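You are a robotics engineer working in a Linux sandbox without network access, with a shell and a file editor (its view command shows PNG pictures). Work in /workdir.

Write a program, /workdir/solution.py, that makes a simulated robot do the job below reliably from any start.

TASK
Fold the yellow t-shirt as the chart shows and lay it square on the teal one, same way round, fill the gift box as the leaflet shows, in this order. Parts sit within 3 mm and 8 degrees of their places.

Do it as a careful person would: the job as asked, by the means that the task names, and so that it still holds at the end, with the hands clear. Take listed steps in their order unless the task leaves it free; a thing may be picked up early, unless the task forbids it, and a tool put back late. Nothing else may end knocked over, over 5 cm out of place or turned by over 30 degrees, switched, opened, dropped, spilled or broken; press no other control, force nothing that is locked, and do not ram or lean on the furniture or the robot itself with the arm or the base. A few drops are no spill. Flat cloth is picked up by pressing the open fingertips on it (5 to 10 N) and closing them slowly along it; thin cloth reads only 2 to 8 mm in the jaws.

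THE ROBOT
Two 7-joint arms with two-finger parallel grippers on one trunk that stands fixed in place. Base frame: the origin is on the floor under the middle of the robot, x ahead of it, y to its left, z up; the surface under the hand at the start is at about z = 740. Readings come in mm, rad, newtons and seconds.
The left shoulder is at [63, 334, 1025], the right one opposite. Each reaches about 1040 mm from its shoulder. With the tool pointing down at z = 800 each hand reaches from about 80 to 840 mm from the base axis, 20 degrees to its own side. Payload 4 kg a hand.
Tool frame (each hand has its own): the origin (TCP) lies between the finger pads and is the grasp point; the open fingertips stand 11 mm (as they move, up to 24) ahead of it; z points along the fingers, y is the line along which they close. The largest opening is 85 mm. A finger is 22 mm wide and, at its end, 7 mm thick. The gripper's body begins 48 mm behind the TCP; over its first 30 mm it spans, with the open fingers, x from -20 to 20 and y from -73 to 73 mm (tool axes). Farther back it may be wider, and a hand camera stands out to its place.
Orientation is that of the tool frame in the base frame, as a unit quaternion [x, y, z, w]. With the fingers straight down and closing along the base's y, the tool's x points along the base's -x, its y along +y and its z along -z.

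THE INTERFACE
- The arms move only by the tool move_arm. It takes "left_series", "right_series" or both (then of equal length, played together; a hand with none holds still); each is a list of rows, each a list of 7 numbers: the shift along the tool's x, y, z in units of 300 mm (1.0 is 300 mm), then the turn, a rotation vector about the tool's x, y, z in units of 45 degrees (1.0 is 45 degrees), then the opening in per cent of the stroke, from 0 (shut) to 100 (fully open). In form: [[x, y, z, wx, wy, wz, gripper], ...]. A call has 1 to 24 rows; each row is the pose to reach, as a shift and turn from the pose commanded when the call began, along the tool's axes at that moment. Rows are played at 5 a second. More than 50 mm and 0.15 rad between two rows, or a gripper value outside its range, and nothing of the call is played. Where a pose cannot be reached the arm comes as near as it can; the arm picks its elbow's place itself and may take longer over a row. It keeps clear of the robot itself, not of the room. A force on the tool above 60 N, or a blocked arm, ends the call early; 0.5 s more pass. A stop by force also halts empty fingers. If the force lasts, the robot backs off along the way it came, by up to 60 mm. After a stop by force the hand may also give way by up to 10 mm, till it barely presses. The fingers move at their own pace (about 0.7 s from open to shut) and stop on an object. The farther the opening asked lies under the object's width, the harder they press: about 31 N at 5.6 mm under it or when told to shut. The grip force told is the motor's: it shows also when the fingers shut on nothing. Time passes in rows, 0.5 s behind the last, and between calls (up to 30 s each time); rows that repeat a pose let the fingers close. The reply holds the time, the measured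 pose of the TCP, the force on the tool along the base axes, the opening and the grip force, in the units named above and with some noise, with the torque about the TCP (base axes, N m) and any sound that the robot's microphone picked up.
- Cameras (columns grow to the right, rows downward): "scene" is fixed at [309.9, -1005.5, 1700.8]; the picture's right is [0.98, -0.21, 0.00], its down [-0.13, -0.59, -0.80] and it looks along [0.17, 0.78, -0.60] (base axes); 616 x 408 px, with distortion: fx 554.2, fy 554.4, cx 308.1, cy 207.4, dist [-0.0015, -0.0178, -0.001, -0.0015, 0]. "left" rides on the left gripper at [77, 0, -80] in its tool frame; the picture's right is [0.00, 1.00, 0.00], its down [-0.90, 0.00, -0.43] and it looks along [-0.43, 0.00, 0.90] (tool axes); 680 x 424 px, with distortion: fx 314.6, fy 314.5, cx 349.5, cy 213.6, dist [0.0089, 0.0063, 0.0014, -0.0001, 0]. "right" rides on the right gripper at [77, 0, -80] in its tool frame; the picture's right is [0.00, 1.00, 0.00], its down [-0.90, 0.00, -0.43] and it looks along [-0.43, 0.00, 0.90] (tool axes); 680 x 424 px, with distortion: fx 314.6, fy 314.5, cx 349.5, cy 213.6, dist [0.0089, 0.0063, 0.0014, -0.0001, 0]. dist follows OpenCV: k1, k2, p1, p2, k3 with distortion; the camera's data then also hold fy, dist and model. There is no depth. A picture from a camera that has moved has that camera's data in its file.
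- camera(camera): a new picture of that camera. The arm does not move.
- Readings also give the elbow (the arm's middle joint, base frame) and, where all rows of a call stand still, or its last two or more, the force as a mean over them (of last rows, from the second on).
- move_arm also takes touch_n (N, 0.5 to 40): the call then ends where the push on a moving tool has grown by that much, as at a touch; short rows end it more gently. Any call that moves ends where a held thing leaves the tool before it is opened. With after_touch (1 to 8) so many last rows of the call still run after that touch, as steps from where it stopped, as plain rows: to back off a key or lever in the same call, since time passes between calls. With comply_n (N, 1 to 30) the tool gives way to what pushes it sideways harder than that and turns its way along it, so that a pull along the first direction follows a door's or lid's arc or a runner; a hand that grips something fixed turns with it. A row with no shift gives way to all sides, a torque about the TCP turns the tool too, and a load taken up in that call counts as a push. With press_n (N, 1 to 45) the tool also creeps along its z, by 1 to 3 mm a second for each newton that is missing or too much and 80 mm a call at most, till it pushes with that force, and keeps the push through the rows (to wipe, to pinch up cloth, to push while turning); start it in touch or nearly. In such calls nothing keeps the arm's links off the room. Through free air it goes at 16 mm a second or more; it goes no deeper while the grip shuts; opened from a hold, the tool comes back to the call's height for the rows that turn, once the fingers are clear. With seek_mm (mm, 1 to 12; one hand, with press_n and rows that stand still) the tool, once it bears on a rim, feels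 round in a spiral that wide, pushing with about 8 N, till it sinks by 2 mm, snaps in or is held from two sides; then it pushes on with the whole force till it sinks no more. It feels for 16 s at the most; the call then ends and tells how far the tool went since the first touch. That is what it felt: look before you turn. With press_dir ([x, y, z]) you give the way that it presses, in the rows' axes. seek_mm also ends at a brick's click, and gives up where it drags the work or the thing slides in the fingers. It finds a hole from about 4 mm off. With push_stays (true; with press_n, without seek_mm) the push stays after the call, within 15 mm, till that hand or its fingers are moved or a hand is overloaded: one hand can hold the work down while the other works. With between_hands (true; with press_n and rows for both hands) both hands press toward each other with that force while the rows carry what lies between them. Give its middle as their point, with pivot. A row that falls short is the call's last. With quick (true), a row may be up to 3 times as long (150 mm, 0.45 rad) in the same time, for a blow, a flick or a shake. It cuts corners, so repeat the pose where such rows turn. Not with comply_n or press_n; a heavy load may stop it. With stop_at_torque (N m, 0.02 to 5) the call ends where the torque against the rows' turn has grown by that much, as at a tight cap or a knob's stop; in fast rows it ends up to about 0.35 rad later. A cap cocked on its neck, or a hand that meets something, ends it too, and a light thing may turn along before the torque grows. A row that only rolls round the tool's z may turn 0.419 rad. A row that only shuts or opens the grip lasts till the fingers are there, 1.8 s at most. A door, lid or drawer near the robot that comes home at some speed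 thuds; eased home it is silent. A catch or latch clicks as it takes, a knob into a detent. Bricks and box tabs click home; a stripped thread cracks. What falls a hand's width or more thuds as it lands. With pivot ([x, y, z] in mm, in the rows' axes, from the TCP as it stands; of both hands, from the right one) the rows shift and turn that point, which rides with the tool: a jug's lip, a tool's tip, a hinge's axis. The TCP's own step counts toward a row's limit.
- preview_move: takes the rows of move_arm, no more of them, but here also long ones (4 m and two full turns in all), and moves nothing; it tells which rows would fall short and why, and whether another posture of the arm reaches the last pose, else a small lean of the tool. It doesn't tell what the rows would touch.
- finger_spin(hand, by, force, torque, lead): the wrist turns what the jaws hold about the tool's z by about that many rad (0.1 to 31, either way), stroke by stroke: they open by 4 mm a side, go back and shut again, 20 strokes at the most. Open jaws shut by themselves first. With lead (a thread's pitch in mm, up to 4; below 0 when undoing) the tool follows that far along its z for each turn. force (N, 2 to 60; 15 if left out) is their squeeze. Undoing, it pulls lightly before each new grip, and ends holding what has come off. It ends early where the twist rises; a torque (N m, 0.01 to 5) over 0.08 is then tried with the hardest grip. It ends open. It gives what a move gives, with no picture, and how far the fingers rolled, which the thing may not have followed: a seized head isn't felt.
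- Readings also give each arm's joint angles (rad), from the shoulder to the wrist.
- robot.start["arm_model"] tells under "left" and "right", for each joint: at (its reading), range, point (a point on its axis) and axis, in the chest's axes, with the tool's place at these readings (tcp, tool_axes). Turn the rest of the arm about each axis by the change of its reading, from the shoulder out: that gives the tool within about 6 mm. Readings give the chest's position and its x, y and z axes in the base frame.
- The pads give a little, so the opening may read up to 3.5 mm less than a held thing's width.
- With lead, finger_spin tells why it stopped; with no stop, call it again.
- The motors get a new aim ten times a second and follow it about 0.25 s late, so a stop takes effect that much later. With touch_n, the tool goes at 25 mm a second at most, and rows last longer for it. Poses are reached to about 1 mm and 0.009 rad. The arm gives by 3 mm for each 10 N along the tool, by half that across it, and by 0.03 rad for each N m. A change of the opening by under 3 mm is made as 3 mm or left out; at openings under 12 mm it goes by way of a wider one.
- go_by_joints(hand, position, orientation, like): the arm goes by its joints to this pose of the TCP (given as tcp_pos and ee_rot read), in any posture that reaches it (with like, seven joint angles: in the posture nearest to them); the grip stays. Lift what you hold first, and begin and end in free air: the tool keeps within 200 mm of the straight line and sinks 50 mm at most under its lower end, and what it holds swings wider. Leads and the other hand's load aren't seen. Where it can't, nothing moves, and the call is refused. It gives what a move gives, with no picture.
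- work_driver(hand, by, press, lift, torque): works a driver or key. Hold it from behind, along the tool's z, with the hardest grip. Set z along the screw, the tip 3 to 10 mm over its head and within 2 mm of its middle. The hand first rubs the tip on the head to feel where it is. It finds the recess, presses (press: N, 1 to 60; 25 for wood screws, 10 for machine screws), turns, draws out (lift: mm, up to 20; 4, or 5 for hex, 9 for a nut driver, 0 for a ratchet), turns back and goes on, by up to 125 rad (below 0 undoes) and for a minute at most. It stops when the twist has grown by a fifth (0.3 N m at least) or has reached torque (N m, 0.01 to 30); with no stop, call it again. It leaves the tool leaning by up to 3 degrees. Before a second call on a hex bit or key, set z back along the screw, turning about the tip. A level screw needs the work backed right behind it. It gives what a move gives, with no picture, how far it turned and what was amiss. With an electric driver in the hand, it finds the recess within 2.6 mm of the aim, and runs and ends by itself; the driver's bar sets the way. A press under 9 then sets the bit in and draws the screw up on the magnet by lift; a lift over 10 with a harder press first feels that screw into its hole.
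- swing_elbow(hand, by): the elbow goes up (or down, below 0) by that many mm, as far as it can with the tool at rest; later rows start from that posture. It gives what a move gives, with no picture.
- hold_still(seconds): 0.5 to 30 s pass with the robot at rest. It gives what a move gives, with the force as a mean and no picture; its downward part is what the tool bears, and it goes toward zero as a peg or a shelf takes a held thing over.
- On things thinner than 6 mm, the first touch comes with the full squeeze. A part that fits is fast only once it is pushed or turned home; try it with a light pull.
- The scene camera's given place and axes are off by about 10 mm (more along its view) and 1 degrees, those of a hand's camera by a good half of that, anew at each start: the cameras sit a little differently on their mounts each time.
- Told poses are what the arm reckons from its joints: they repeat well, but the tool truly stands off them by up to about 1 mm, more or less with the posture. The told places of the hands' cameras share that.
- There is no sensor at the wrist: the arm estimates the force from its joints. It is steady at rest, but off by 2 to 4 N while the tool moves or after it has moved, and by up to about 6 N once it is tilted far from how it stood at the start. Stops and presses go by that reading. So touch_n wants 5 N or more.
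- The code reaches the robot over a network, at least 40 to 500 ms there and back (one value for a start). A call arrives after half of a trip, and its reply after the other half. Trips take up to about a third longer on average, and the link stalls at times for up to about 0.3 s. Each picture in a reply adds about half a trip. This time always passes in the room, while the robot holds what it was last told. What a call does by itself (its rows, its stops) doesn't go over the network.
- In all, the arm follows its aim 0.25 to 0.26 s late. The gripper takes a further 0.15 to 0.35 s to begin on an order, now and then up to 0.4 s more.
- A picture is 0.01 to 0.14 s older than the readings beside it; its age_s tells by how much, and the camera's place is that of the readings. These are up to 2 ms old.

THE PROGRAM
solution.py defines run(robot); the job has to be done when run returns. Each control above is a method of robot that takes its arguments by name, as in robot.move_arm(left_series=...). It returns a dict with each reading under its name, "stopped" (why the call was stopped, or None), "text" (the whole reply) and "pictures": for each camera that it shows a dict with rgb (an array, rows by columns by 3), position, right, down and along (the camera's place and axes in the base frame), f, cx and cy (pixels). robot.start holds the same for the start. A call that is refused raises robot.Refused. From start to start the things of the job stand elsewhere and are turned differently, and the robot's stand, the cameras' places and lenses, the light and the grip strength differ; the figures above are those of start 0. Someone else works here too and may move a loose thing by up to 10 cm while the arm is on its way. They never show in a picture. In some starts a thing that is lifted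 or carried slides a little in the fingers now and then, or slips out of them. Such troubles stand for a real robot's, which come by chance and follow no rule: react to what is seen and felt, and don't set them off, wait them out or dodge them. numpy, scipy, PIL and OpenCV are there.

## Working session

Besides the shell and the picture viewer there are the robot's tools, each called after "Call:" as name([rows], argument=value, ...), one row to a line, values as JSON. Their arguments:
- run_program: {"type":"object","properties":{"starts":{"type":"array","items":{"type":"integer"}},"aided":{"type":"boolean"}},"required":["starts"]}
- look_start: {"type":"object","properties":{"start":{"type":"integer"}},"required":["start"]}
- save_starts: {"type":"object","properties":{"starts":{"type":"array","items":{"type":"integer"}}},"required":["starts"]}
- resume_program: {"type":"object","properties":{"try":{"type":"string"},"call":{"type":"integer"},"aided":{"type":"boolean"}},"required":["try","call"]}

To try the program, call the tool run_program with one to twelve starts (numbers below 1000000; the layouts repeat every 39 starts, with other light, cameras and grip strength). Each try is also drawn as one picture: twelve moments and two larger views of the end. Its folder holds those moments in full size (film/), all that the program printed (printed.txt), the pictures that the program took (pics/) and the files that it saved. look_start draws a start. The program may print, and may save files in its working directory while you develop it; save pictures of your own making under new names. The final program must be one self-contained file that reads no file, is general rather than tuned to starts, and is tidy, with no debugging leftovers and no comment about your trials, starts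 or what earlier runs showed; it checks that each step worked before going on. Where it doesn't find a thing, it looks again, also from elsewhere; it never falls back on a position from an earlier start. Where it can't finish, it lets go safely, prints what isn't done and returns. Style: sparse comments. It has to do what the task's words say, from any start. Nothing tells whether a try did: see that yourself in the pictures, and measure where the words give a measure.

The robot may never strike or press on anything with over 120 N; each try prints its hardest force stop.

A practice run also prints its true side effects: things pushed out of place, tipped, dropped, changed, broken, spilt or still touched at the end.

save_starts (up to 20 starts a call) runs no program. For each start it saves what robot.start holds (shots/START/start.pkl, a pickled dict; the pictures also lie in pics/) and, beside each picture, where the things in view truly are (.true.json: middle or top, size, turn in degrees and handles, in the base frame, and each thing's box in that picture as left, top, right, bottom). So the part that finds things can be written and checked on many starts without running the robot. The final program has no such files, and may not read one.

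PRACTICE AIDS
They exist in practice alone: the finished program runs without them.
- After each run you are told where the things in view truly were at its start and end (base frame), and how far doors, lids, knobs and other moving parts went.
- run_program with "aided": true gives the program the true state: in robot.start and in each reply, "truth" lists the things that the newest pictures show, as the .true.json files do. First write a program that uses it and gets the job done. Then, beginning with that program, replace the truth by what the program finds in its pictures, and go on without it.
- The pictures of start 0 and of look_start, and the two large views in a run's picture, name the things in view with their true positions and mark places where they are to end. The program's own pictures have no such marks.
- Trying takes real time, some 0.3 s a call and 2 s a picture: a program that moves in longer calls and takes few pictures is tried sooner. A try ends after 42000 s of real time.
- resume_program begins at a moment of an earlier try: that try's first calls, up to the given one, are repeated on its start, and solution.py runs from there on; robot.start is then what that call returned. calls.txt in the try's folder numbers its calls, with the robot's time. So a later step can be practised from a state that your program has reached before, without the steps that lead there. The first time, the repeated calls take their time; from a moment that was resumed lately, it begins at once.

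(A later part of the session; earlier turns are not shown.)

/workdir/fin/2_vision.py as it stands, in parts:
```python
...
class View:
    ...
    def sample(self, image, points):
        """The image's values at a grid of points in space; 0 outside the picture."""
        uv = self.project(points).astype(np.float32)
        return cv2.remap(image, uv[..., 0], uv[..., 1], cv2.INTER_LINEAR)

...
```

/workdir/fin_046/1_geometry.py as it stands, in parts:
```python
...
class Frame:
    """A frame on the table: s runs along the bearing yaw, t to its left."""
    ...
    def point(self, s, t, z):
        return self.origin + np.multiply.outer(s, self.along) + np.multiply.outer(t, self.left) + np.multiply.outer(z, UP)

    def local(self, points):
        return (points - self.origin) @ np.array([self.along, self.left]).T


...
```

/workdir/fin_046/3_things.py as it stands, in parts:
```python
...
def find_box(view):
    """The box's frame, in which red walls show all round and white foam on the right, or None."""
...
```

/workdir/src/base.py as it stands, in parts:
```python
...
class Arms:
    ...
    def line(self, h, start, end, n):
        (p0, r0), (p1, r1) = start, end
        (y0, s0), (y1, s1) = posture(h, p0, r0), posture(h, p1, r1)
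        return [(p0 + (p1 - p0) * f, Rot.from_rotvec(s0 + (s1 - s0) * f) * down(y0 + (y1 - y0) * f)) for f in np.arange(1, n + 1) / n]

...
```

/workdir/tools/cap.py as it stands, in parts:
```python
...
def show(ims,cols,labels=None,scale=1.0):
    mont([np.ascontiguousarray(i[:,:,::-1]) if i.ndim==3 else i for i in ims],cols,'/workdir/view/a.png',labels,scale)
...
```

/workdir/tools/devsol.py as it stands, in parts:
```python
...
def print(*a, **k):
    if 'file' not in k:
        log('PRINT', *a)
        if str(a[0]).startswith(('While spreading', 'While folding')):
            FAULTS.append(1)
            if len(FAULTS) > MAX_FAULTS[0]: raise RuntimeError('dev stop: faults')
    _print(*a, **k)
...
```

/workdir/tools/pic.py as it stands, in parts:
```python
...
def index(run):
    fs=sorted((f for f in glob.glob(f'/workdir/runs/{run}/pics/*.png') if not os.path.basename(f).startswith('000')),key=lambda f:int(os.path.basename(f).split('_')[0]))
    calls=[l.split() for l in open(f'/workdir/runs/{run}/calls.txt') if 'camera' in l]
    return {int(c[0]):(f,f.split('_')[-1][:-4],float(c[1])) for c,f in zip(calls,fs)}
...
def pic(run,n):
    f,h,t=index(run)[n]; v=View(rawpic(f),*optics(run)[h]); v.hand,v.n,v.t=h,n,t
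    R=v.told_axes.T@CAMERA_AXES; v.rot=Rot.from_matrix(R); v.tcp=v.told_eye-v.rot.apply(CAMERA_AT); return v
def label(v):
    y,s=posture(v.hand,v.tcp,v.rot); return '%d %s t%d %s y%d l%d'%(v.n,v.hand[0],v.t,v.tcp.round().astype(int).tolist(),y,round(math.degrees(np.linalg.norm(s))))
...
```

```bash
cd /workdir && python3 tools/pic.py 046_start1022 3 0 0-1000 | tr '|' '\n' | awk '{printf "%s|", $0}' | cut -c1-12000
```

```text
2 l t9 [471, 164, 1272] y0 l28 | 4 r t19 [471, -165, 1273] y0 l28 | 6 l t20 [522, 164, 1275] y0 l23 | 8 r t21 [521, -165, 1275] y0 l22 | 10 l t23 [521, 164, 1275] y0 l23 | 11 r t23 [520, -165, 1276] y0 l23 | 13 l t24 [521, 86, 1276] y0 l23 | 14 r t24 [520, -243, 1276] y0 l23 | 17 r t33 [573, 97, 880] y69 l0 | 30 l t54 [521, 86, 1275] y0 l22 | 31 r t54 [520, -243, 1276] y0 l23 | 34 r t62 [543, -27, 879] y90 l0 | 47 l t83 [521, 85, 1275] y0 l23 | 48 r t83 [520, -243, 1276] y0 l23 | 51 r t92 [443, -10, 880] y84 l0 | 60 l t106 [486, 52, 1274] y0 l28 | 61 r t106 [487, -373, 1274] y0 l26 | 63 l t111 [485, 248, 1270] y0 l18 | 65 l t114 [681, 331, 978] y0 l19 | 68 l t116 [680, 390, 811] y-25 l0 | 76 r t128 [449, 211, 1101] y-45 l52 | 78 r t131 [505, 157, 1101] y-18 l52 | 80 r t132 [582, 134, 1100] y9 l52 | 94 l t157 [485, 248, 1269] y0 l18 | 97 l t161 [359, 31, 810] y-100 l0 | 106 r t179 [450, 211, 1100] y-45 l52 | 108 r t181 [505, 157, 1101] y-18 l52 | 110 r t183 [582, 133, 1101] y10 l52 | 124 l t213 [486, 248, 1269] y0 l17 | 127 l t218 [659, 393, 811] y-64 l0 | 128 r t218 [645, 92, 812] y56 l4 | 139 l t240 [485, 249, 1269] y0 l17 | 142 l t244 [442, 46, 810] y-73 l0 | 150 r t257 [449, 211, 1101] y-45 l52 | 152 r t259 [505, 156, 1100] y-17 l52 | 154 r t261 [583, 134, 1100] y9 l52 | 169 l t289 [487, 249, 1269] y0 l17 | 172 l t293 [563, 161, 811] y-83 l0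 | 181 r t312 [449, 211, 1101] y-45 l52 | 183 r t314 [505, 156, 1101] y-18 l52 | 185 r t315 [582, 133, 1100] y10 l52 | 200 l t347 [486, 249, 1269] y0 l17 | 203 l t352 [612, 412, 811] y-57 l0 | 204 r t352 [661, 166, 814] y62 l16 | 221 l t384 [486, 249, 1269] y0 l17 | 224 l t388 [429, 86, 811] y-85 l0 | 232 r t407 [449, 211, 1101] y-45 l52 | 234 r t409 [505, 157, 1101] y-18 l52 | 236 r t410 [583, 134, 1100] y9 l52 | 251 l t441 [487, 249, 1269] y0 l17 | 254 l t444 [620, 175, 811] y-79 l0 | 262 r t456 [448, 211, 1101] y-45 l52 | 264 r t459 [505, 157, 1101] y-17 l52 | 266 r t460 [583, 134, 1100] y10 l52 | 280 l t490 [486, 248, 1270] y0 l17 | 283 l t494 [616, 453, 810] y-57 l0 | 284 r t494 [643, 154, 812] y62 l12 | 296 l t515 [486, 248, 1270] y0 l18 | 299 l t519 [438, 55, 810] y-82 l0 | 307 r t533 [449, 211, 1101] y-44 l52 | 309 r t535 [505, 157, 1101] y-18 l52 | 311 r t537 [582, 133, 1100] y9 l52 | 327 l t571 [486, 249, 1269] y0 l17 | 330 l t575 [566, 170, 811] y-79 l0 | 339 r t594 [449, 211, 1101] y-44 l52 | 341 r t596 [505, 157, 1101] y-17 l52 | 343 r t597 [582, 133, 1100] y10 l52 | 357 l t625 [486, 249, 1269] y0 l17 | 360 l t630 [616, 453, 811] y-56 l0 | 361 r t630 [650, 153, 813] y63 l12 | 374 l t662 [521, 84, 1276] y0 l23 | 375 r t662 [521, -244, 1276] y0 l23 | 377 l t667 [486, 249, 1269] y0 l17 | 380 l t671 [443, 55, 810] y-83 l0 | 388 r t686 [449, 211, 1100] y-44 l52 | 390 r t688 [505, 157, 1101] y-18 l52 | 392 r t690 [582, 134, 1101] y9 l52 | 407 l t719 [487, 249, 1269] y0 l17 | 410 l t722 [567, 166, 810] y-82 l0 | 424 r t752 [449, 211, 1101] y-44 l52 | 426 r t754 [505, 156, 1101] y-18 l52 | 428 r t756 [583, 133, 1101] y9 l52 | 443 l t792 [487, 248, 1270] y0 l17 | 446 l t797 [612, 457, 812] y-57 l0 | 447 r t797 [642, 158, 814] y62 l12 | 459 l t826 [487, 249, 1269] y0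 l17 | 462 l t831 [450, 51, 811] y-80 l0 | 471 r t849 [449, 211, 1101] y-44 l52 | 473 r t852 [505, 157, 1101] y-18 l52 | 475 r t853 [582, 133, 1100] y9 l52 | 490 l t884 [487, 249, 1269] y0 l17 | 493 l t888 [332, 42, 810] y-95 l0 | 501 r t901 [450, 211, 1100] y-44 l52 | 503 r t903 [505, 157, 1100] y-18 l52 | 505 r t905 [583, 134, 1100] y9 l52 | 512 r t919 [450, 211, 1100] y-44 l52 | 514 r t921 [505, 157, 1101] y-18 l52 | 516 r t923 [583, 134, 1100] y10 l52 | 530 l t952 [487, 249, 1269] y0 l17 | 533 l t956 [366, 59, 810] y-122 l0 | 541 r t970 [450, 211, 1100] y-45 l52 | 543 r t972 [505, 157, 1101] y-18 l52 | 545 r t974 [583, 134, 1100] y9 l52 | 561 l t1012 [487, 248, 1270] y0 l17 | 564 l t1015 [340, 45, 811] y-100 l0 | 572 r t1028 [449, 211, 1101] y-44 l52 | 574 r t1030 [505, 156, 1101] y-18 l52 | 576 r t1032 [582, 134, 1101] y10 l52 | 591 l t1065 [487, 249, 1269] y0 l17 | 594 l t1068 [536, 106, 810] y-2 l0 | 608 r t1096 [448, 211, 1101] y-44 l52 | 610 r t1098 [505, 156, 1101] y-18 l52 | 612 r t1100 [582, 133, 1101] y10 l52 | 627 l t1130 [487, 248, 1269] y0 l17 | 630 l t1135 [612, 466, 811] y-55 l0 | 631 r t1135 [645, 167, 813] y64 l12 | 643 l t1161 [486, 248, 1270] y0 l17 | 645 l t1163 [461, 247, 1270] y0 l17 | 648 l t1168 [740, 389, 812] y0 l12 | 649 r t1168 [384, 420, 813] y59 l44 | 654 l t1181 [738, 286, 793] y0 l12 | 655 r t1182 [388, 315, 794] y58 l44 | 657 l t1183 [737, 256, 793] y0 l12 | 658 r t1183 [387, 291, 794] y58 l44 | 663 l t1191 [460, 247, 1269] y0 l17 | 666 l t1195 [735, 97, 812] y-1 l12 | 667 r t1195 [409, 72, 812] y-1 l0 | 672 l t1207 [737, 200, 794] y-1 l12 | 673 r t1207 [411, 181, 792] y0 l38 | 675 l t1209 [737, 222, 793] y-1 l12 | 676 r t1209 [410, 182, 792] y0 l38 | 678 l t1210 [737, 227, 794] y-1 l12 | 679 r t1210 [410, 182, 792] y0 l38 | 685 l t1220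 [461, 247, 1270] y0 l17 | 688 l t1225 [738, 314, 810] y104 l12 | 689 r t1225 [744, 178, 812] y29 l28 | 698 l t1241 [352, 248, 1049] y0 l18 | 701 l t1245 [526, 313, 819] y89 l14 | 702 r t1245 [528, 179, 820] y88 l14 | 735 r t1305 [623, -73, 1025] y0 l25 | 737 l t1309 [520, 86, 1276] y0 l23 | 738 r t1309 [521, -243, 1276] y0 l23 | 741 r t1317 [374, -267, 879] y10 l9 | 748 r t1328 [728, -304, 915] y0 l9 | 751 r t1330 [779, -236, 852] y0 l9 | 758 r t1340 [775, -236, 880] y0 l9 | 761 l t1346 [519, 86, 1276] y0 l22 | 762 r t1346 [522, -243, 1277] y0 l22 | 765 r t1354 [510, -313, 880] y1 l0 | 772 r t1363 [633, -279, 915] y0 l0 | 775 r t1365 [684, -212, 852] y0 l0 | 783 l t1378 [519, 85, 1276] y0 l23 | 784 r t1378 [521, -243, 1277] y0 l22 | 787 r t1385 [471, -178, 880] y19 l0 | 794 r t1396 [633, -335, 915] y0 l0 | 797 r t1399 [684, -269, 872] y0 l0 | 803 r t1407 [684, -268, 880] y0 l0 | 806 l t1412 [520, 86, 1276] y0 l23 | 807 r t1413 [522, -243, 1276] y0 l22 | 810 r t1421 [382, -56, 880] y-19 l0 | 819 l t1436 [485, 53, 1276] y0 l28 | 820 r t1436 [487, -373, 1274] y0 l26 | 823 r t1444 [343, -74, 880] y34 l0 | 837 r t1468 [400, -650, 879] y46 l0 | 852 r t1492 [399, -650, 880] y46 l0 | 855 l t1497 [520, 234, 1277] y0 l23 | 856 r t1497 [520, -95, 1276] y0 l23 | 858 l t1501 [435, 84, 1273] y0 l31 | 859 r t1501 [437, -245, 1272] y0 l31 | 861 l t1504 [519, 84, 1277] y0 l23 | 862 r t1504 [521, -245, 1276] y0 l23 | 864 l t1506 [486, 53, 1276] y0 l28 | 865 r t1506 [487, -375, 1274] y0 l26 | 867 l t1510 [436, 85, 1272] y0 l31 | 868 r t1510 [436, -243, 1272] y0 l31 | 870 l t1514 [519, 85, 1277] y0 l23 | 871 r t1514 [521, -242, 1276] y0 l23 | 873 l t1516 [485, 53, 1277] y0 l28 | 874 r t1516 [487, -373, 1274] y0 l26 | 876 l t1521 [520, 235, 1277] y0 l23 | 877 r t1521 [520, -93, 1277] y0 l23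 | 879 l t1524 [519, 85, 1277] y0 l23 | 880 r t1524 [520, -244, 1277] y0 l22 | 882 l t1527 [486, 52, 1276] y0 l28 | 883 r t1527 [487, -372, 1273] y0 l26 | 885 l t1532 [520, 235, 1276] y0 l23 | 886 r t1532 [521, -93, 1276] y0 l23 | 888 l t1536 [436, 85, 1272] y0 l31 | 889 r t1536 [436, -242, 1271] y0 l31 | 891 l t1539 [486, 52, 1276] y0 l28 | 892 r t1539 [487, -372, 1274] y0 l26 | 894 l t1543 [519, 235, 1276] y0 l23 | 895 r t1543 [521, -93, 1276] y0 l22 | 897 l t1546 [436, 86, 1272] y0 l31 | 898 r t1546 [437, -243, 1271] y0 l31 | 900 l t1550 [520, 86, 1277] y0 l23 | 901 r t1550 [521, -244, 1276] y0 l23|
```

View /workdir/runs/046_start1022/film.png

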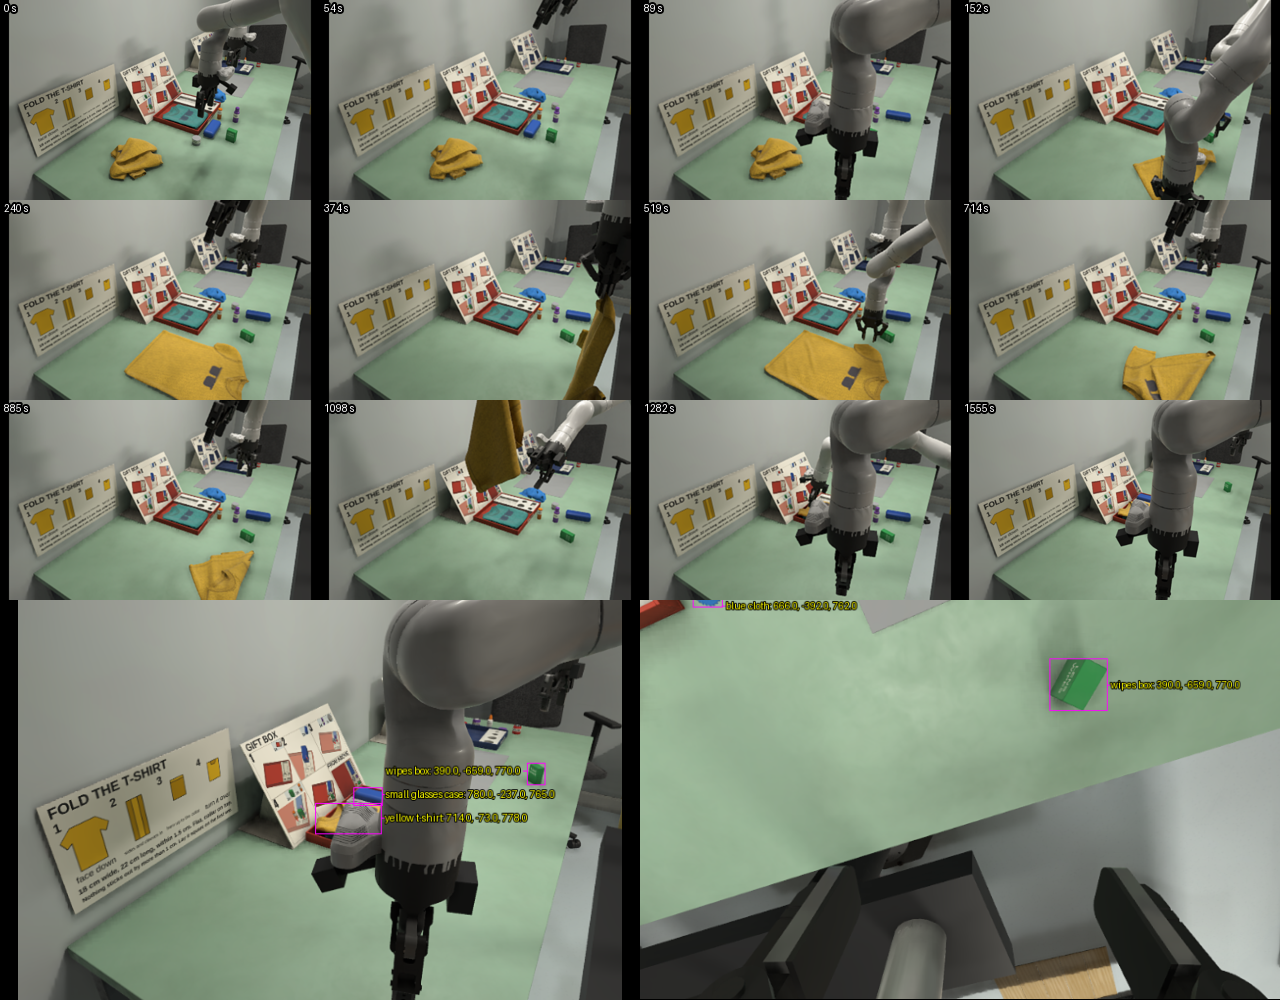

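```bash
cd /workdir && cat > tools/ov2.py <<'EOF'
exec(open('/workdir/tools/pic.py').read().split("\nif __name__")[0])
ims=[];lab=[]
for run in sys.argv[1:]:
    I=index(run); ns=list(I)
    for i,n in enumerate(ns[:-1]):
        if I[n][1]!='left' or I[ns[i+1]][1]!='left' or i<5: continue
        p=json.load(open(I[n][0][:-4]+'.json'))
        if not 1365<p['position'][2]<1375: continue
        v=pic(run,n); w=pic(run,ns[i+1]); f=Frame((v.eye[0]-10,v.eye[1]),0); S,T=np.mgrid[300:-300:-2.4,330:-330:-2.4]
        im=v.sample(v.rgb,f.point(S,T,745)).copy()
        if w.tcp[2]<850:
            s,t=f.local(w.tcp); cv2.circle(im,(int((330-t)/2.4),int((300-s)/2.4)),4,(255,0,0),1)
        ims.append(im); lab.append(run.split('start')[1]+' %d'%n)
show(ims,6,lab)
EOF
rm -f view/a.png; python3 tools/ov2.py 046_start1022
```

```text
(no output)
```

View /workdir/view/a.png

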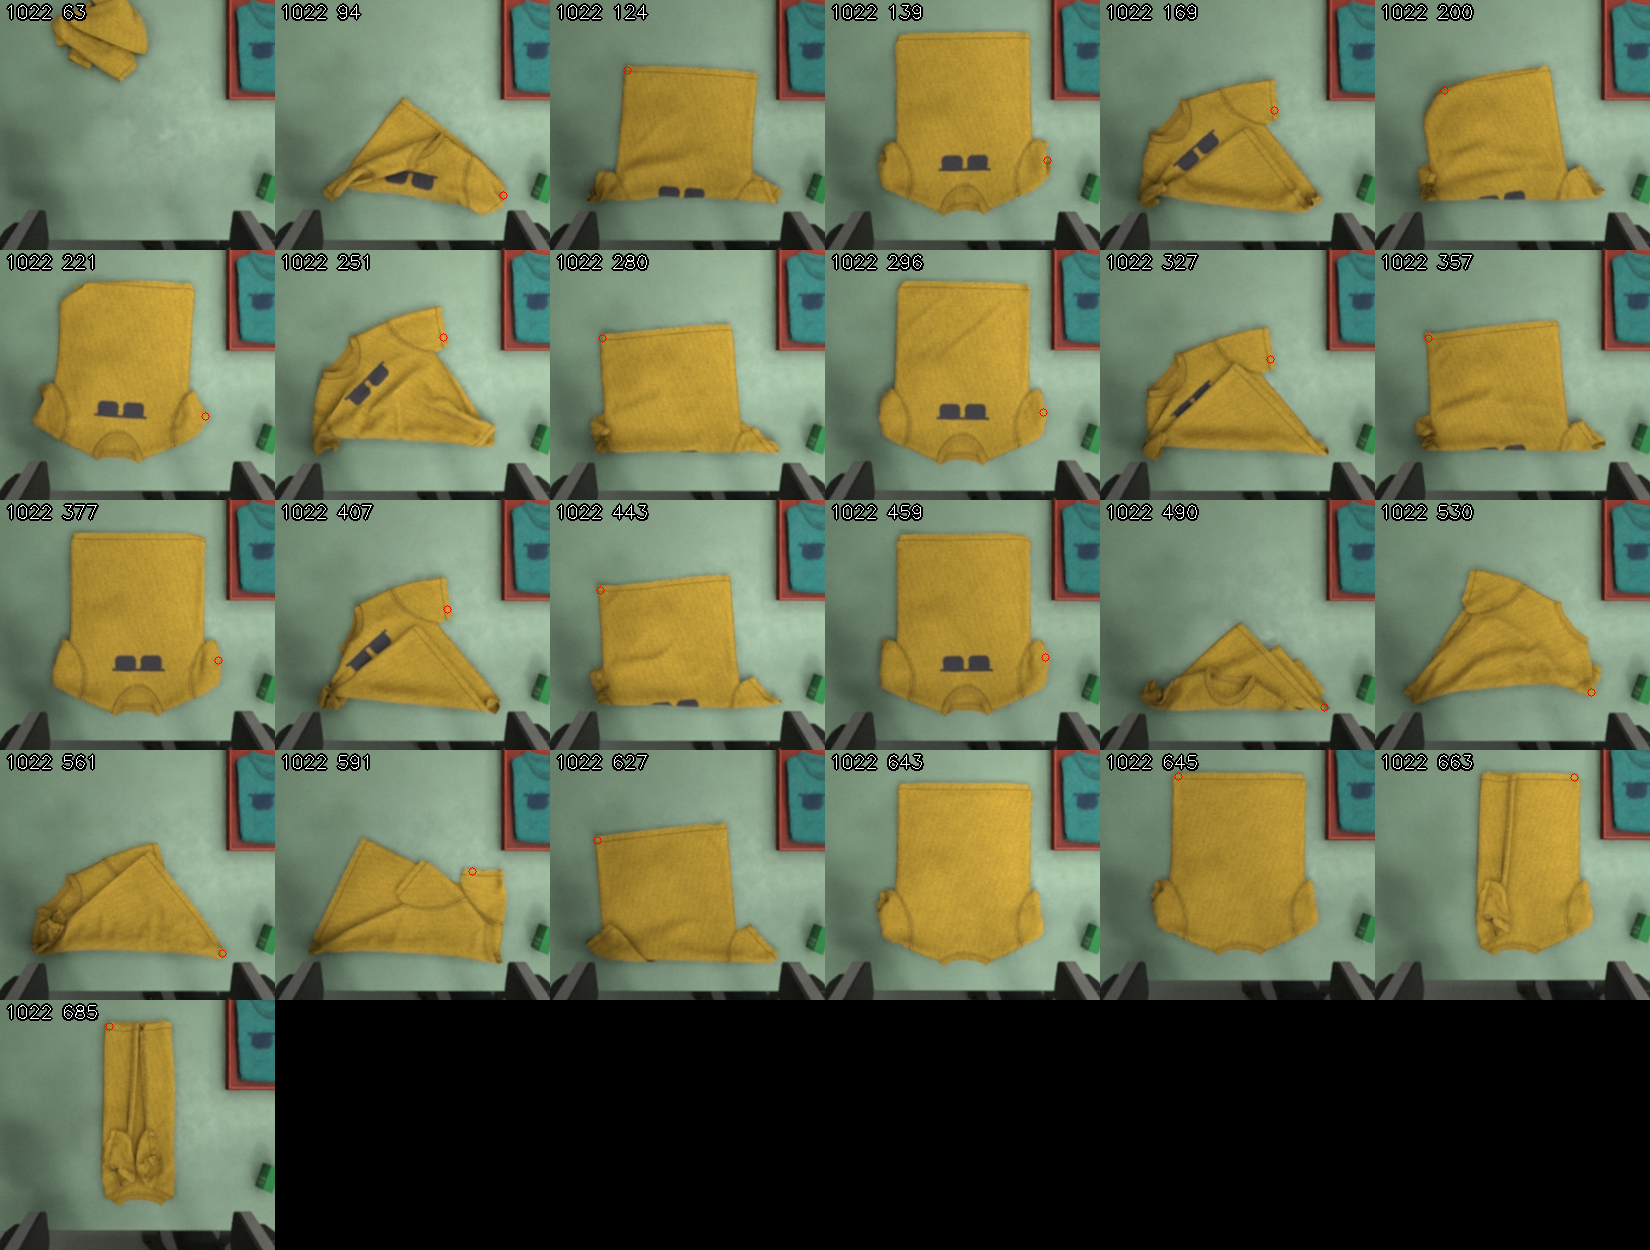

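```bash
cd /workdir && cat > tools/bx.py <<'EOF'
exec(open('/workdir/tools/pic.py').read().split("\nif __name__")[0])
for run in sys.argv[1:]:
    out=[]
    for n in list(index(run))[4:]:
        f,h,t=index(run)[n]
        if h!='right': continue
        p=json.load(open(f[:-4]+'.json'))
        if p['position'][2]>1375:
            b=find_box(pic(run,n)); out.append('\n%d BOX %s'%(n,b and '%.0f %.0f %.1f'%(*b.origin[:2],b.yaw)))
        elif p['position'][2]<1135: out.append(label(pic(run,n)).replace(', ',','))
    print(run,' | '.join(out))
EOF
python3 tools/bx.py 046_start1020 046_start1035
```

```text
046_start1020 
11 BOX 717 -229 0.0 | 
14 BOX 717 -233 -0.1 | 17 r t36 [491,126,876] y115 l0 | 
31 BOX 717 -230 -0.2 | 
48 BOX 716 -230 -0.1 | 52 r t102 [488,-27,876] y40 l0 | 
66 BOX 716 -232 0.1 | 103 r t188 [673,188,810] y69 l24 | 120 r t222 [390,388,808] y50 l44 | 126 r t232 [408,279,790] y50 l44 | 129 r t233 [411,238,790] y50 l44 | 139 r t247 [495,43,808] y5 l0 | 145 r t260 [484,159,789] y5 l38 | 154 r t272 [749,161,807] y80 l44 | 173 r t310 [547,139,816] y95 l14 | 205 r t365 [618,-176,1020] y0 l25 | 
209 BOX None | 213 r t387 [355,-676,875] y-49 l6 | 220 r t397 [727,-405,911] y0 l6 | 223 r t400 [773,-339,848] y0 l6 | 230 r t411 [771,-338,876] y0 l6 | 
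234 BOX None | 237 r t428 [515,-291,876] y4 l0 | 244 r t438 [628,-379,911] y0 l0 | 247 r t440 [676,-312,848] y0 l0 | 
257 BOX None | 261 r t469 [476,-121,876] y26 l0 | 268 r t482 [628,-436,911] y0 l0 | 271 r t485 [675,-371,867] y0 l0 | 280 r t508 [669,-366,876] y0 l0 | 
285 BOX 706 -232 -2.0 | 289 r t532 [657,-369,900] y-93 l0 | 
296 BOX 706 -224 -2.8 | 299 r t552 [628,-364,899] y-7 l0 | 305 r t560 [627,-361,900] y-6 l0 | 307 r t562 [628,-344,899] y-6 l0 | 319 r t588 [353,12,876] y-40 l0 | 321 r t594 [353,10,876] y139 l0 | 334 r t619 [352,7,876] y49 l0 | 341 r t634 [603,-426,915] y-2 l1 | 344 r t637 [660,-369,871] y-2 l1 | 350 r t646 [661,-368,879] y-2 l1 | 
354 BOX None | 357 r t660 [493,-448,879] y-13 l0 | 366 r t672 [552,-425,914] y-2 l1 | 369 r t674 [601,-361,864] y-2 l1 | 376 r t684 [602,-362,876] y-2 l0 | 
380 BOX 705 -228 -2.9 | 383 r t698 [474,-208,877] y15 l0 | 390 r t709 [550,-368,911] y86 l0 | 393 r t712 [606,-310,866] y87 l0 | 399 r t721 [607,-310,877] y87 l0
046_start1035 
11 BOX 671 -126 -0.1 | 
14 BOX 671 -127 -0.2 | 17 r t33 [511,94,880] y-6 l0 | 
33 BOX 671 -127 -0.1 | 36 r t64 [357,-42,880] y50 l1 | 
50 BOX 672 -128 -0.1 | 177 r t303 [621,173,813] y66 l12 | 320 r t574 [590,155,811] y62 l4 | 338 r t608 [355,417,812] y61 l44 | 345 r t623 [363,289,794] y61 l44 | 348 r t625 [363,285,793] y61 l44 | 358 r t638 [430,45,811] y1 l0 | 365 r t656 [427,182,791] y1 l38 | 368 r t657 [427,182,792] y1 l38 | 377 r t671 [714,175,811] y31 l24 | 391 r t697 [485,164,818] y91 l14 | 423 r t754 [573,-72,1025] y0 l25 | 
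426 BOX 673 -128 0.0 | 429 r t768 [309,-192,880] y28 l0 | 436 r t779 [681,-304,915] y0 l0 | 439 r t782 [729,-235,851] y0 l0 | 446 r t792 [729,-236,880] y0 l0 | 
450 BOX 671 -126 -0.1 | 453 r t806 [431,-237,881] y-1 l0 | 462 r t817 [432,-239,881] y-1 l0 | 
466 BOX 671 -128 0.3 | 469 r t831 [390,-158,882] y27 l0 | 476 r t840 [582,-279,916] y0 l0 | 479 r t843 [631,-210,852] y0 l0 | 
488 BOX 673 -127 0.0 | 491 r t865 [366,-303,882] y4 l0 | 498 r t876 [583,-334,916] y0 l0 | 501 r t879 [631,-266,872] y0 l0 | 
517 BOX 668 -135 -1.0 | 520 r t927 [459,-194,879] y48 l0 | 
527 BOX 668 -136 -1.0 | 530 r t948 [500,-245,879] y-22 l0 | 532 r t952 [532,-257,879] y83 l0 | 534 r t956 [498,-249,880] y-24 l0 | 546 r t977 [301,50,880] y-32 l0 | 560 r t1006 [296,47,881] y57 l0 | 567 r t1018 [574,-341,915] y0 l0 | 570 r t1021 [624,-274,871] y0 l0 | 576 r t1029 [625,-274,880] y-1 l0 | 
580 BOX 669 -136 -1.0 | 583 r t1042 [450,-102,879] y28 l0 | 590 r t1051 [517,-334,915] y-1 l0 | 593 r t1054 [566,-266,866] y-1 l0 | 599 r t1062 [567,-266,880] y-1 l0 | 
603 BOX 668 -135 -0.9 | 606 r t1076 [477,-312,879] y2 l0 | 613 r t1087 [518,-278,914] y88 l0 | 616 r t1091 [567,-211,870] y88 l0 | 622 r t1099 [567,-211,881] y88 l0
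```

```bash
cd /workdir && rm -f view/a.png; python3 - <<'EOF'
exec(open('/workdir/tools/pic.py').read().split("\nif __name__")[0])
vs=[pic('046_start1020',n) for n in (261,268,271,280,289,299)]+[pic('046_start1035',n) for n in (453,462,491,498,501,520)]
show([v.rgb[40:,130:570] for v in vs],4,[label(v) for v in vs],0.95)
EOF
sed -n '261,281p' runs/046_start1020/calls.txt | tr '\n' ';'; echo;  sed -n '453,463p;491,515p' runs/046_start1035/calls.txt | tr '\n' ';'
```

```text
261 469.9 s camera;262 471.9 s move_arm;263 475.3 s move_arm;264 477.3 s move_arm;265 478.7 s move_arm;266 481.1 s move_arm;267 482.1 s move_arm;268 482.1 s camera;269 484.2 s move_arm;270 485.4 s move_arm;271 485.4 s camera;272 486.8 s move_arm;273 489.5 s move_arm;274 491.2 s move_arm;275 492.8 s move_arm;276 505.2 s move_arm;277 506.4 s move_arm;278 507.8 s move_arm;279 508.8 s move_arm;280 508.8 s camera;281 510.4 s move_arm;
453 806.8 s camera;454 808.0 s move_arm;455 810.0 s move_arm;456 811.2 s move_arm;457 812.3 s move_arm;458 813.5 s move_arm;459 814.8 s move_arm;460 816.2 s move_arm;461 817.2 s move_arm;462 817.3 s camera;463 818.2 s move_arm;491 865.5 s camera;492 867.3 s move_arm;493 870.6 s move_arm;494 872.7 s move_arm;495 874.0 s move_arm;496 875.8 s move_arm;497 876.7 s move_arm;498 876.8 s camera;499 878.3 s move_arm;500 879.3 s move_arm;501 879.4 s camera;502 880.7 s move_arm;503 884.1 s move_arm;504 885.5 s move_arm;505 887.0 s move_arm;506 904.1 s move_arm;507 905.5 s move_arm;508 907.3 s move_arm;509 908.5 s move_arm;510 910.5 s move_arm;511 911.6 s move_arm;512 913.0 s move_arm;513 914.0 s move_arm;514 914.9 s move_arm;515 919.0 s move_arm;
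```

View /workdir/view/a.png

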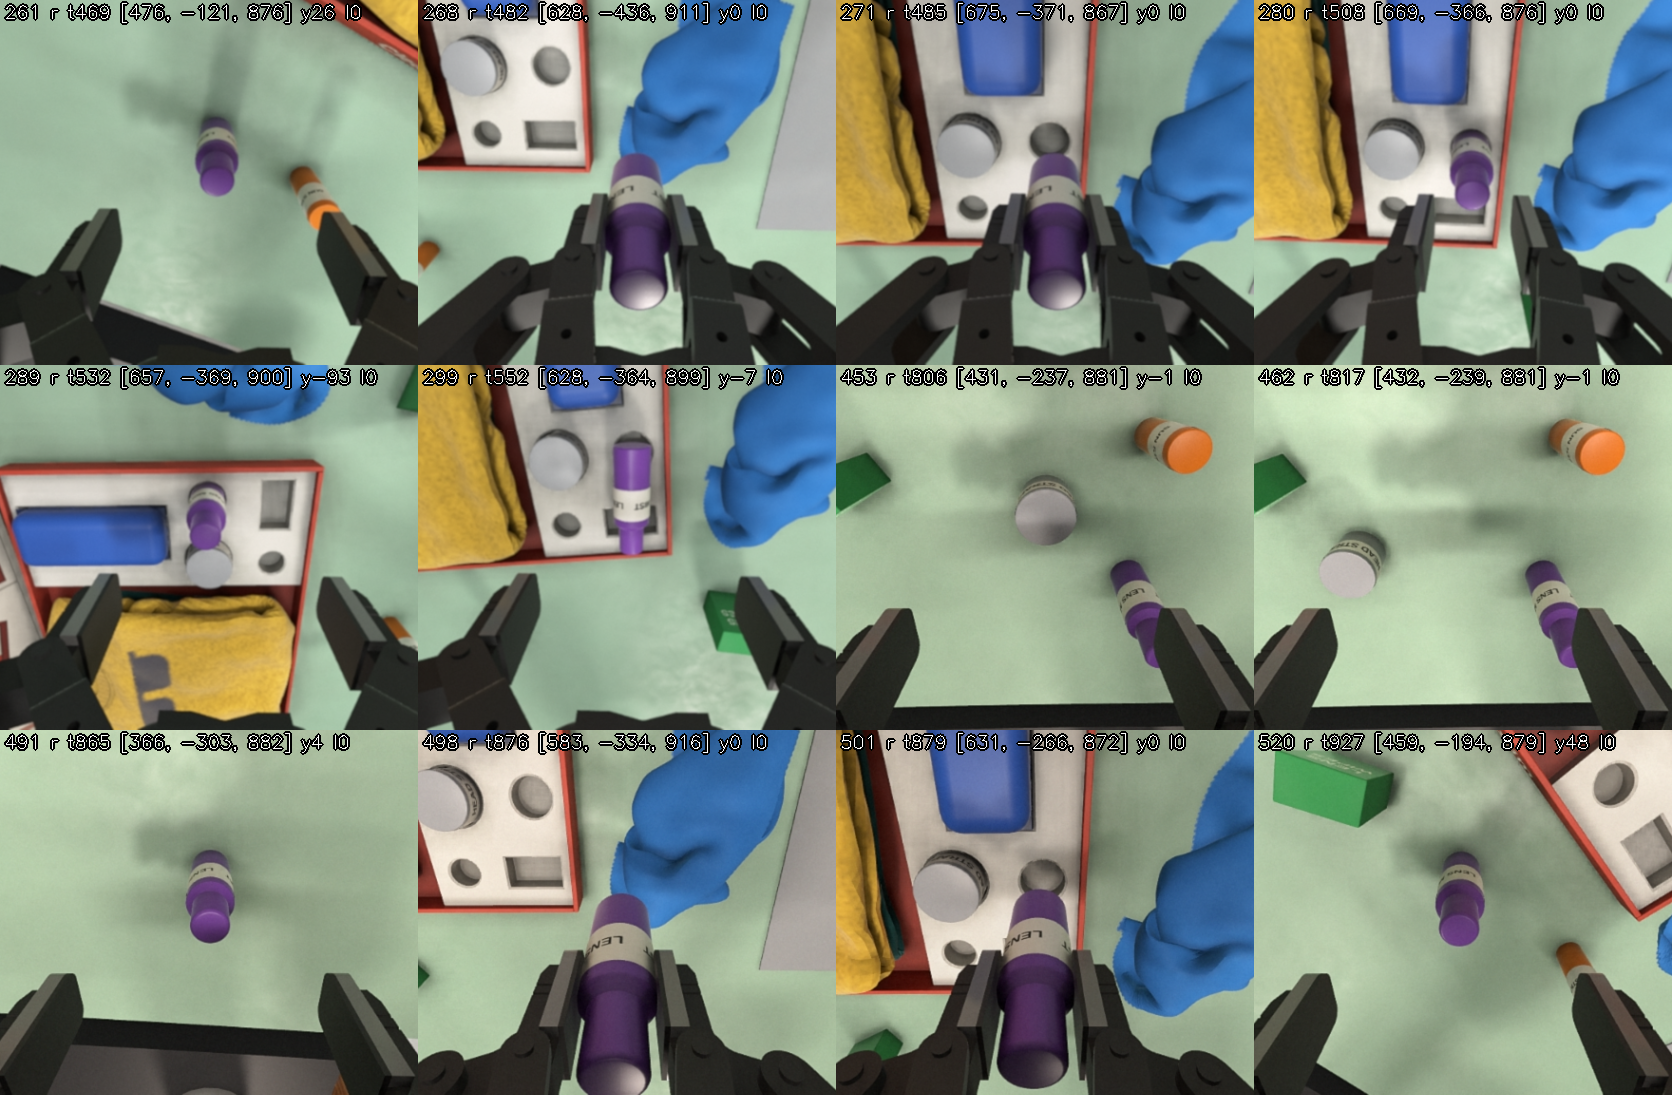

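```bash
cd /workdir && rm -f view/a.png; sed -i 's/^        ims.append(im); lab/        if w.tcp[2]>1200: break\n        if w.tcp[2]>900:\n            f=Frame(w.on_plane([w.K[:2,2]-(0,55)],745)[0],0); im=w.sample(w.rgb,f.point(S\/2,T\/2,745)).copy(); s,t=f.local(pic(run,ns[i+2]).tcp); cv2.circle(im,(int((330-2*t)\/2.4),int((300-2*s)\/2.4)),4,(255,0,0),1)\n        ims.append(im); lab/' tools/ov2.py; sed -i 's/^show(ims,6,lab)/show(ims,8,lab,0.75)/' tools/ov2.py; python3 tools/ov2.py 046_start1035 046_start1018 046_start1020 046_start1025 046_start1028 046_start1032 046_start1033 046_start1034; python3 tools/bx.py 046_start1028 046_start1032 | cut -c1-260
```

```text
046_start1028 
11 BOX 718 -81 0.1 | 
14 BOX 718 -80 0.1 | 18 r t37 [489,138,879] y100 l0 | 
26 BOX 717 -82 0.1 | 30 r t65 [487,142,880] y99 l0 | 
45 BOX 717 -83 0.1 | 
49 BOX 718 -81 -0.1 | 52 r t107 [421,-12,881] y3 l0 | 
66 BOX 717 -83 -0.0 | 
69 BOX 719 -81 -0.0 | 
72 BOX 714 -81 -0.0 | 110 r t201 [657,151,812] y61 l16 | 128 r t232 [413,468,811] y59 l48 | 135 r t247 [418,313,794] y59 l48 | 144 r t259 [402,96,813] y0 l12 | 151 r t272 [397,205,792] y0 l38 | 154 r t274 [397,205,792] y0 l38 | 157 r t275 [397,205,792] y0 l38 
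222 BOX 718 -80 0.1 | 
225 BOX 717 -83 0.1 | 
228 BOX 719 -81 -0.3 | 
231 BOX 717 -81 -0.0 | 235 r t408 [469,-321,879] y0 l9 | 242 r t418 [726,-257,915] y0 l9 | 245 r t421 [777,-187,852] y0 l9 | 251 r t429 [773,-187,879] y0 l9 | 
255 BOX 718 -81 -0.2 | 
260 BOX 718 -83 0.0 | 
263 BOX 719 -81 -0.1 | 
266 BOX 711 -80 1.7 | 270 r t466 [418,-188,880] y36 l0 | 277 r t477 [627,-231,915] y0 l0 | 280 r t480 [679,-161,852] y0 l0 | 
290 BOX 718 -81 -0.0 | 
293 BOX 718 -83 0.0 | 
296 BOX 719 -81 0.2 | 
299 BOX 717 -83 -0.0 | 303 r t516 [516,-171,880] y19 l0 | 310 r t528 [628,-288,915] y0 l0 | 313 r t532 [679,-218,871] y0 l0 | 319 r t541 [679,-218,879] y0 l0 | 
323 BOX 718 -82 -0.2 | 
327 BOX 718 -83 0.1 | 
331 BOX 718 -80 -0.1 | 
334 BOX 717 -83 0.1 | 
338 BOX 718 -83 0.1 | 
341 BOX 719 -80 -0.2 | 344 r t578 [418,-600,880] y-36 l0 | 351 r t590 [571,-285,915] y0 l0 | 354 r t592 [621,-212,866] y0 l0 | 360 r t600 [622,-212,880] y0 l0 | 
364 BOX 719 -82 -0.2 | 367 r t611 [430,-122,880] y29 l0 | 374 r t622 [570,-227,915] y89 l0 | 377 r t624 [620,-157,870] y90 l0 | 383 r t632 [621,-156,880] y90 l0
046_start1032 
11 BOX 721 -129 0.1 | 
14 BOX 721 -129 -0.1 | 
17 BOX 721 -131 -0.1 | 
34 BOX 722 -129 -0.1 | 
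40 BOX 721 -130 -0.1 | 44 r t94 [437,-65,880] y-39 l0 | 
60 BOX 720 -132 0.1 | 99 r t200 [680,171,813] y67 l20 | 117 r t240 [423,463,812] y59 l48 | 124 r t257 [427,262,793] y59 l48 | 127 r t259 [427,262,793] y59 l48 | 137 r t276 [473,50,813] y0 l12 | 144 r t293 [468,194,792] y0 l38 | 147 r t295 [468,206,792] y0 l38 
207 BOX 722 -130 -0.2 | 
210 BOX 722 -130 -0.2 | 213 r t430 [394,-647,879] y-43 l6 | 220 r t444 [729,-306,914] y0 l6 | 223 r t448 [779,-236,851] y0 l6 | 230 r t459 [777,-235,881] y0 l6 | 
234 BOX 722 -129 0.1 | 237 r t475 [480,-278,882] y-23 l0 | 244 r t486 [633,-279,916] y0 l0 | 247 r t490 [683,-210,853] y0 l0 | 
257 BOX 722 -130 0.3 | 
260 BOX 723 -130 -0.1 | 264 r t525 [510,-348,879] y-2 l0 | 271 r t537 [633,-337,915] y0 l0 | 274 r t540 [681,-267,871] y0 l0 | 280 r t550 [681,-267,880] y0 l0 | 
285 BOX 722 -130 -0.1 | 
289 BOX 721 -130 0.4 | 293 r t581 [326,-103,880] y-10 l0 | 300 r t593 [574,-331,915] y0 l0 | 303 r t596 [624,-261,866] y0 l0 | 309 r t607 [624,-261,879] y0 l0 | 
314 BOX 722 -130 0.0 | 318 r t627 [420,-162,879] y24 l0 | 325 r t640 [575,-276,914] y90 l0 | 328 r t644 [623,-207,869] y90 l0 | 334 r t653 [623,-206,879] y90 l0
```

View /workdir/view/a.png

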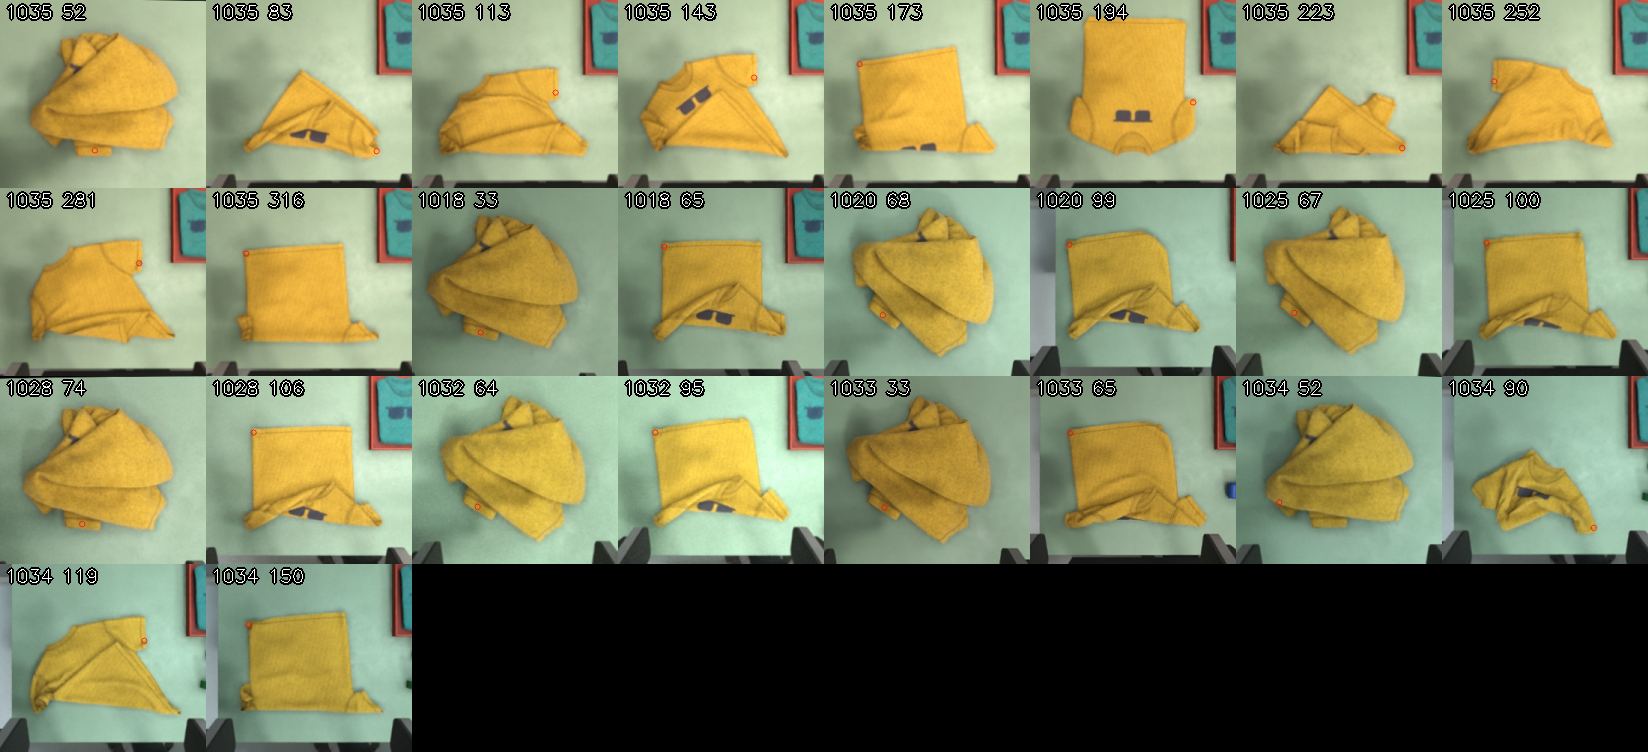

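```bash
cd /workdir && rm -f view/a.png; python3 tools/pic.py 046_start1032 3 0 14-44; sed -n '18,38p' runs/046_start1032/calls.txt | tr '\n' ';'; python3 - <<'EOF'
exec(open('/workdir/tools/pic.py').read().split("\nif __name__")[0])
ims=[];lab=[]
for run,n in (('046_start1028',222),('046_start1028',225),('046_start1028',231),('046_start1020',285),('046_start1032',210),('046_start1035',466)):
    v=pic(run,n); b=find_box(v); S,T=np.mgrid[350:-520:-2.5,500:-950:-2.5]
    im=v.sample(v.rgb,b.point(S,T,745)).copy()
    for t in (-400,-520,-650): cv2.line(im,(int((500-t)/2.5),0),(int((500-t)/2.5),400),(255,0,0))
    ims.append(im); lab.append(run[-4:]+' %d'%n)
show(ims,3,lab)
EOF
```

```text
14 r t28 [521, -244, 1276] y0 l23 | 16 l t33 [487, 53, 1276] y0 l28 | 17 r t34 [487, -374, 1274] y0 l26 | 20 l t41 [586, 159, 879] y0 l0 | 33 l t65 [521, 85, 1276] y0 l23 | 34 r t66 [520, -243, 1276] y0 l23 | 39 l t80 [487, 52, 1276] y0 l28 | 40 r t81 [487, -373, 1274] y0 l26 | 44 r t94 [437, -65, 880] y-39 l0
18 38.0 s move_arm;19 41.0 s move_arm;20 41.3 s camera;21 43.2 s move_arm;22 46.0 s move_arm;23 47.6 s move_arm;24 49.4 s move_arm;25 52.4 s move_arm;26 54.1 s move_arm;27 56.5 s move_arm;28 58.1 s move_arm;29 59.5 s move_arm;30 60.9 s move_arm;31 61.9 s move_arm;32 65.2 s move_arm;33 65.5 s camera;34 66.0 s camera;35 71.8 s move_arm;36 74.7 s go_by_joints;37 77.4 s move_arm;38 80.4 s move_arm;
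```

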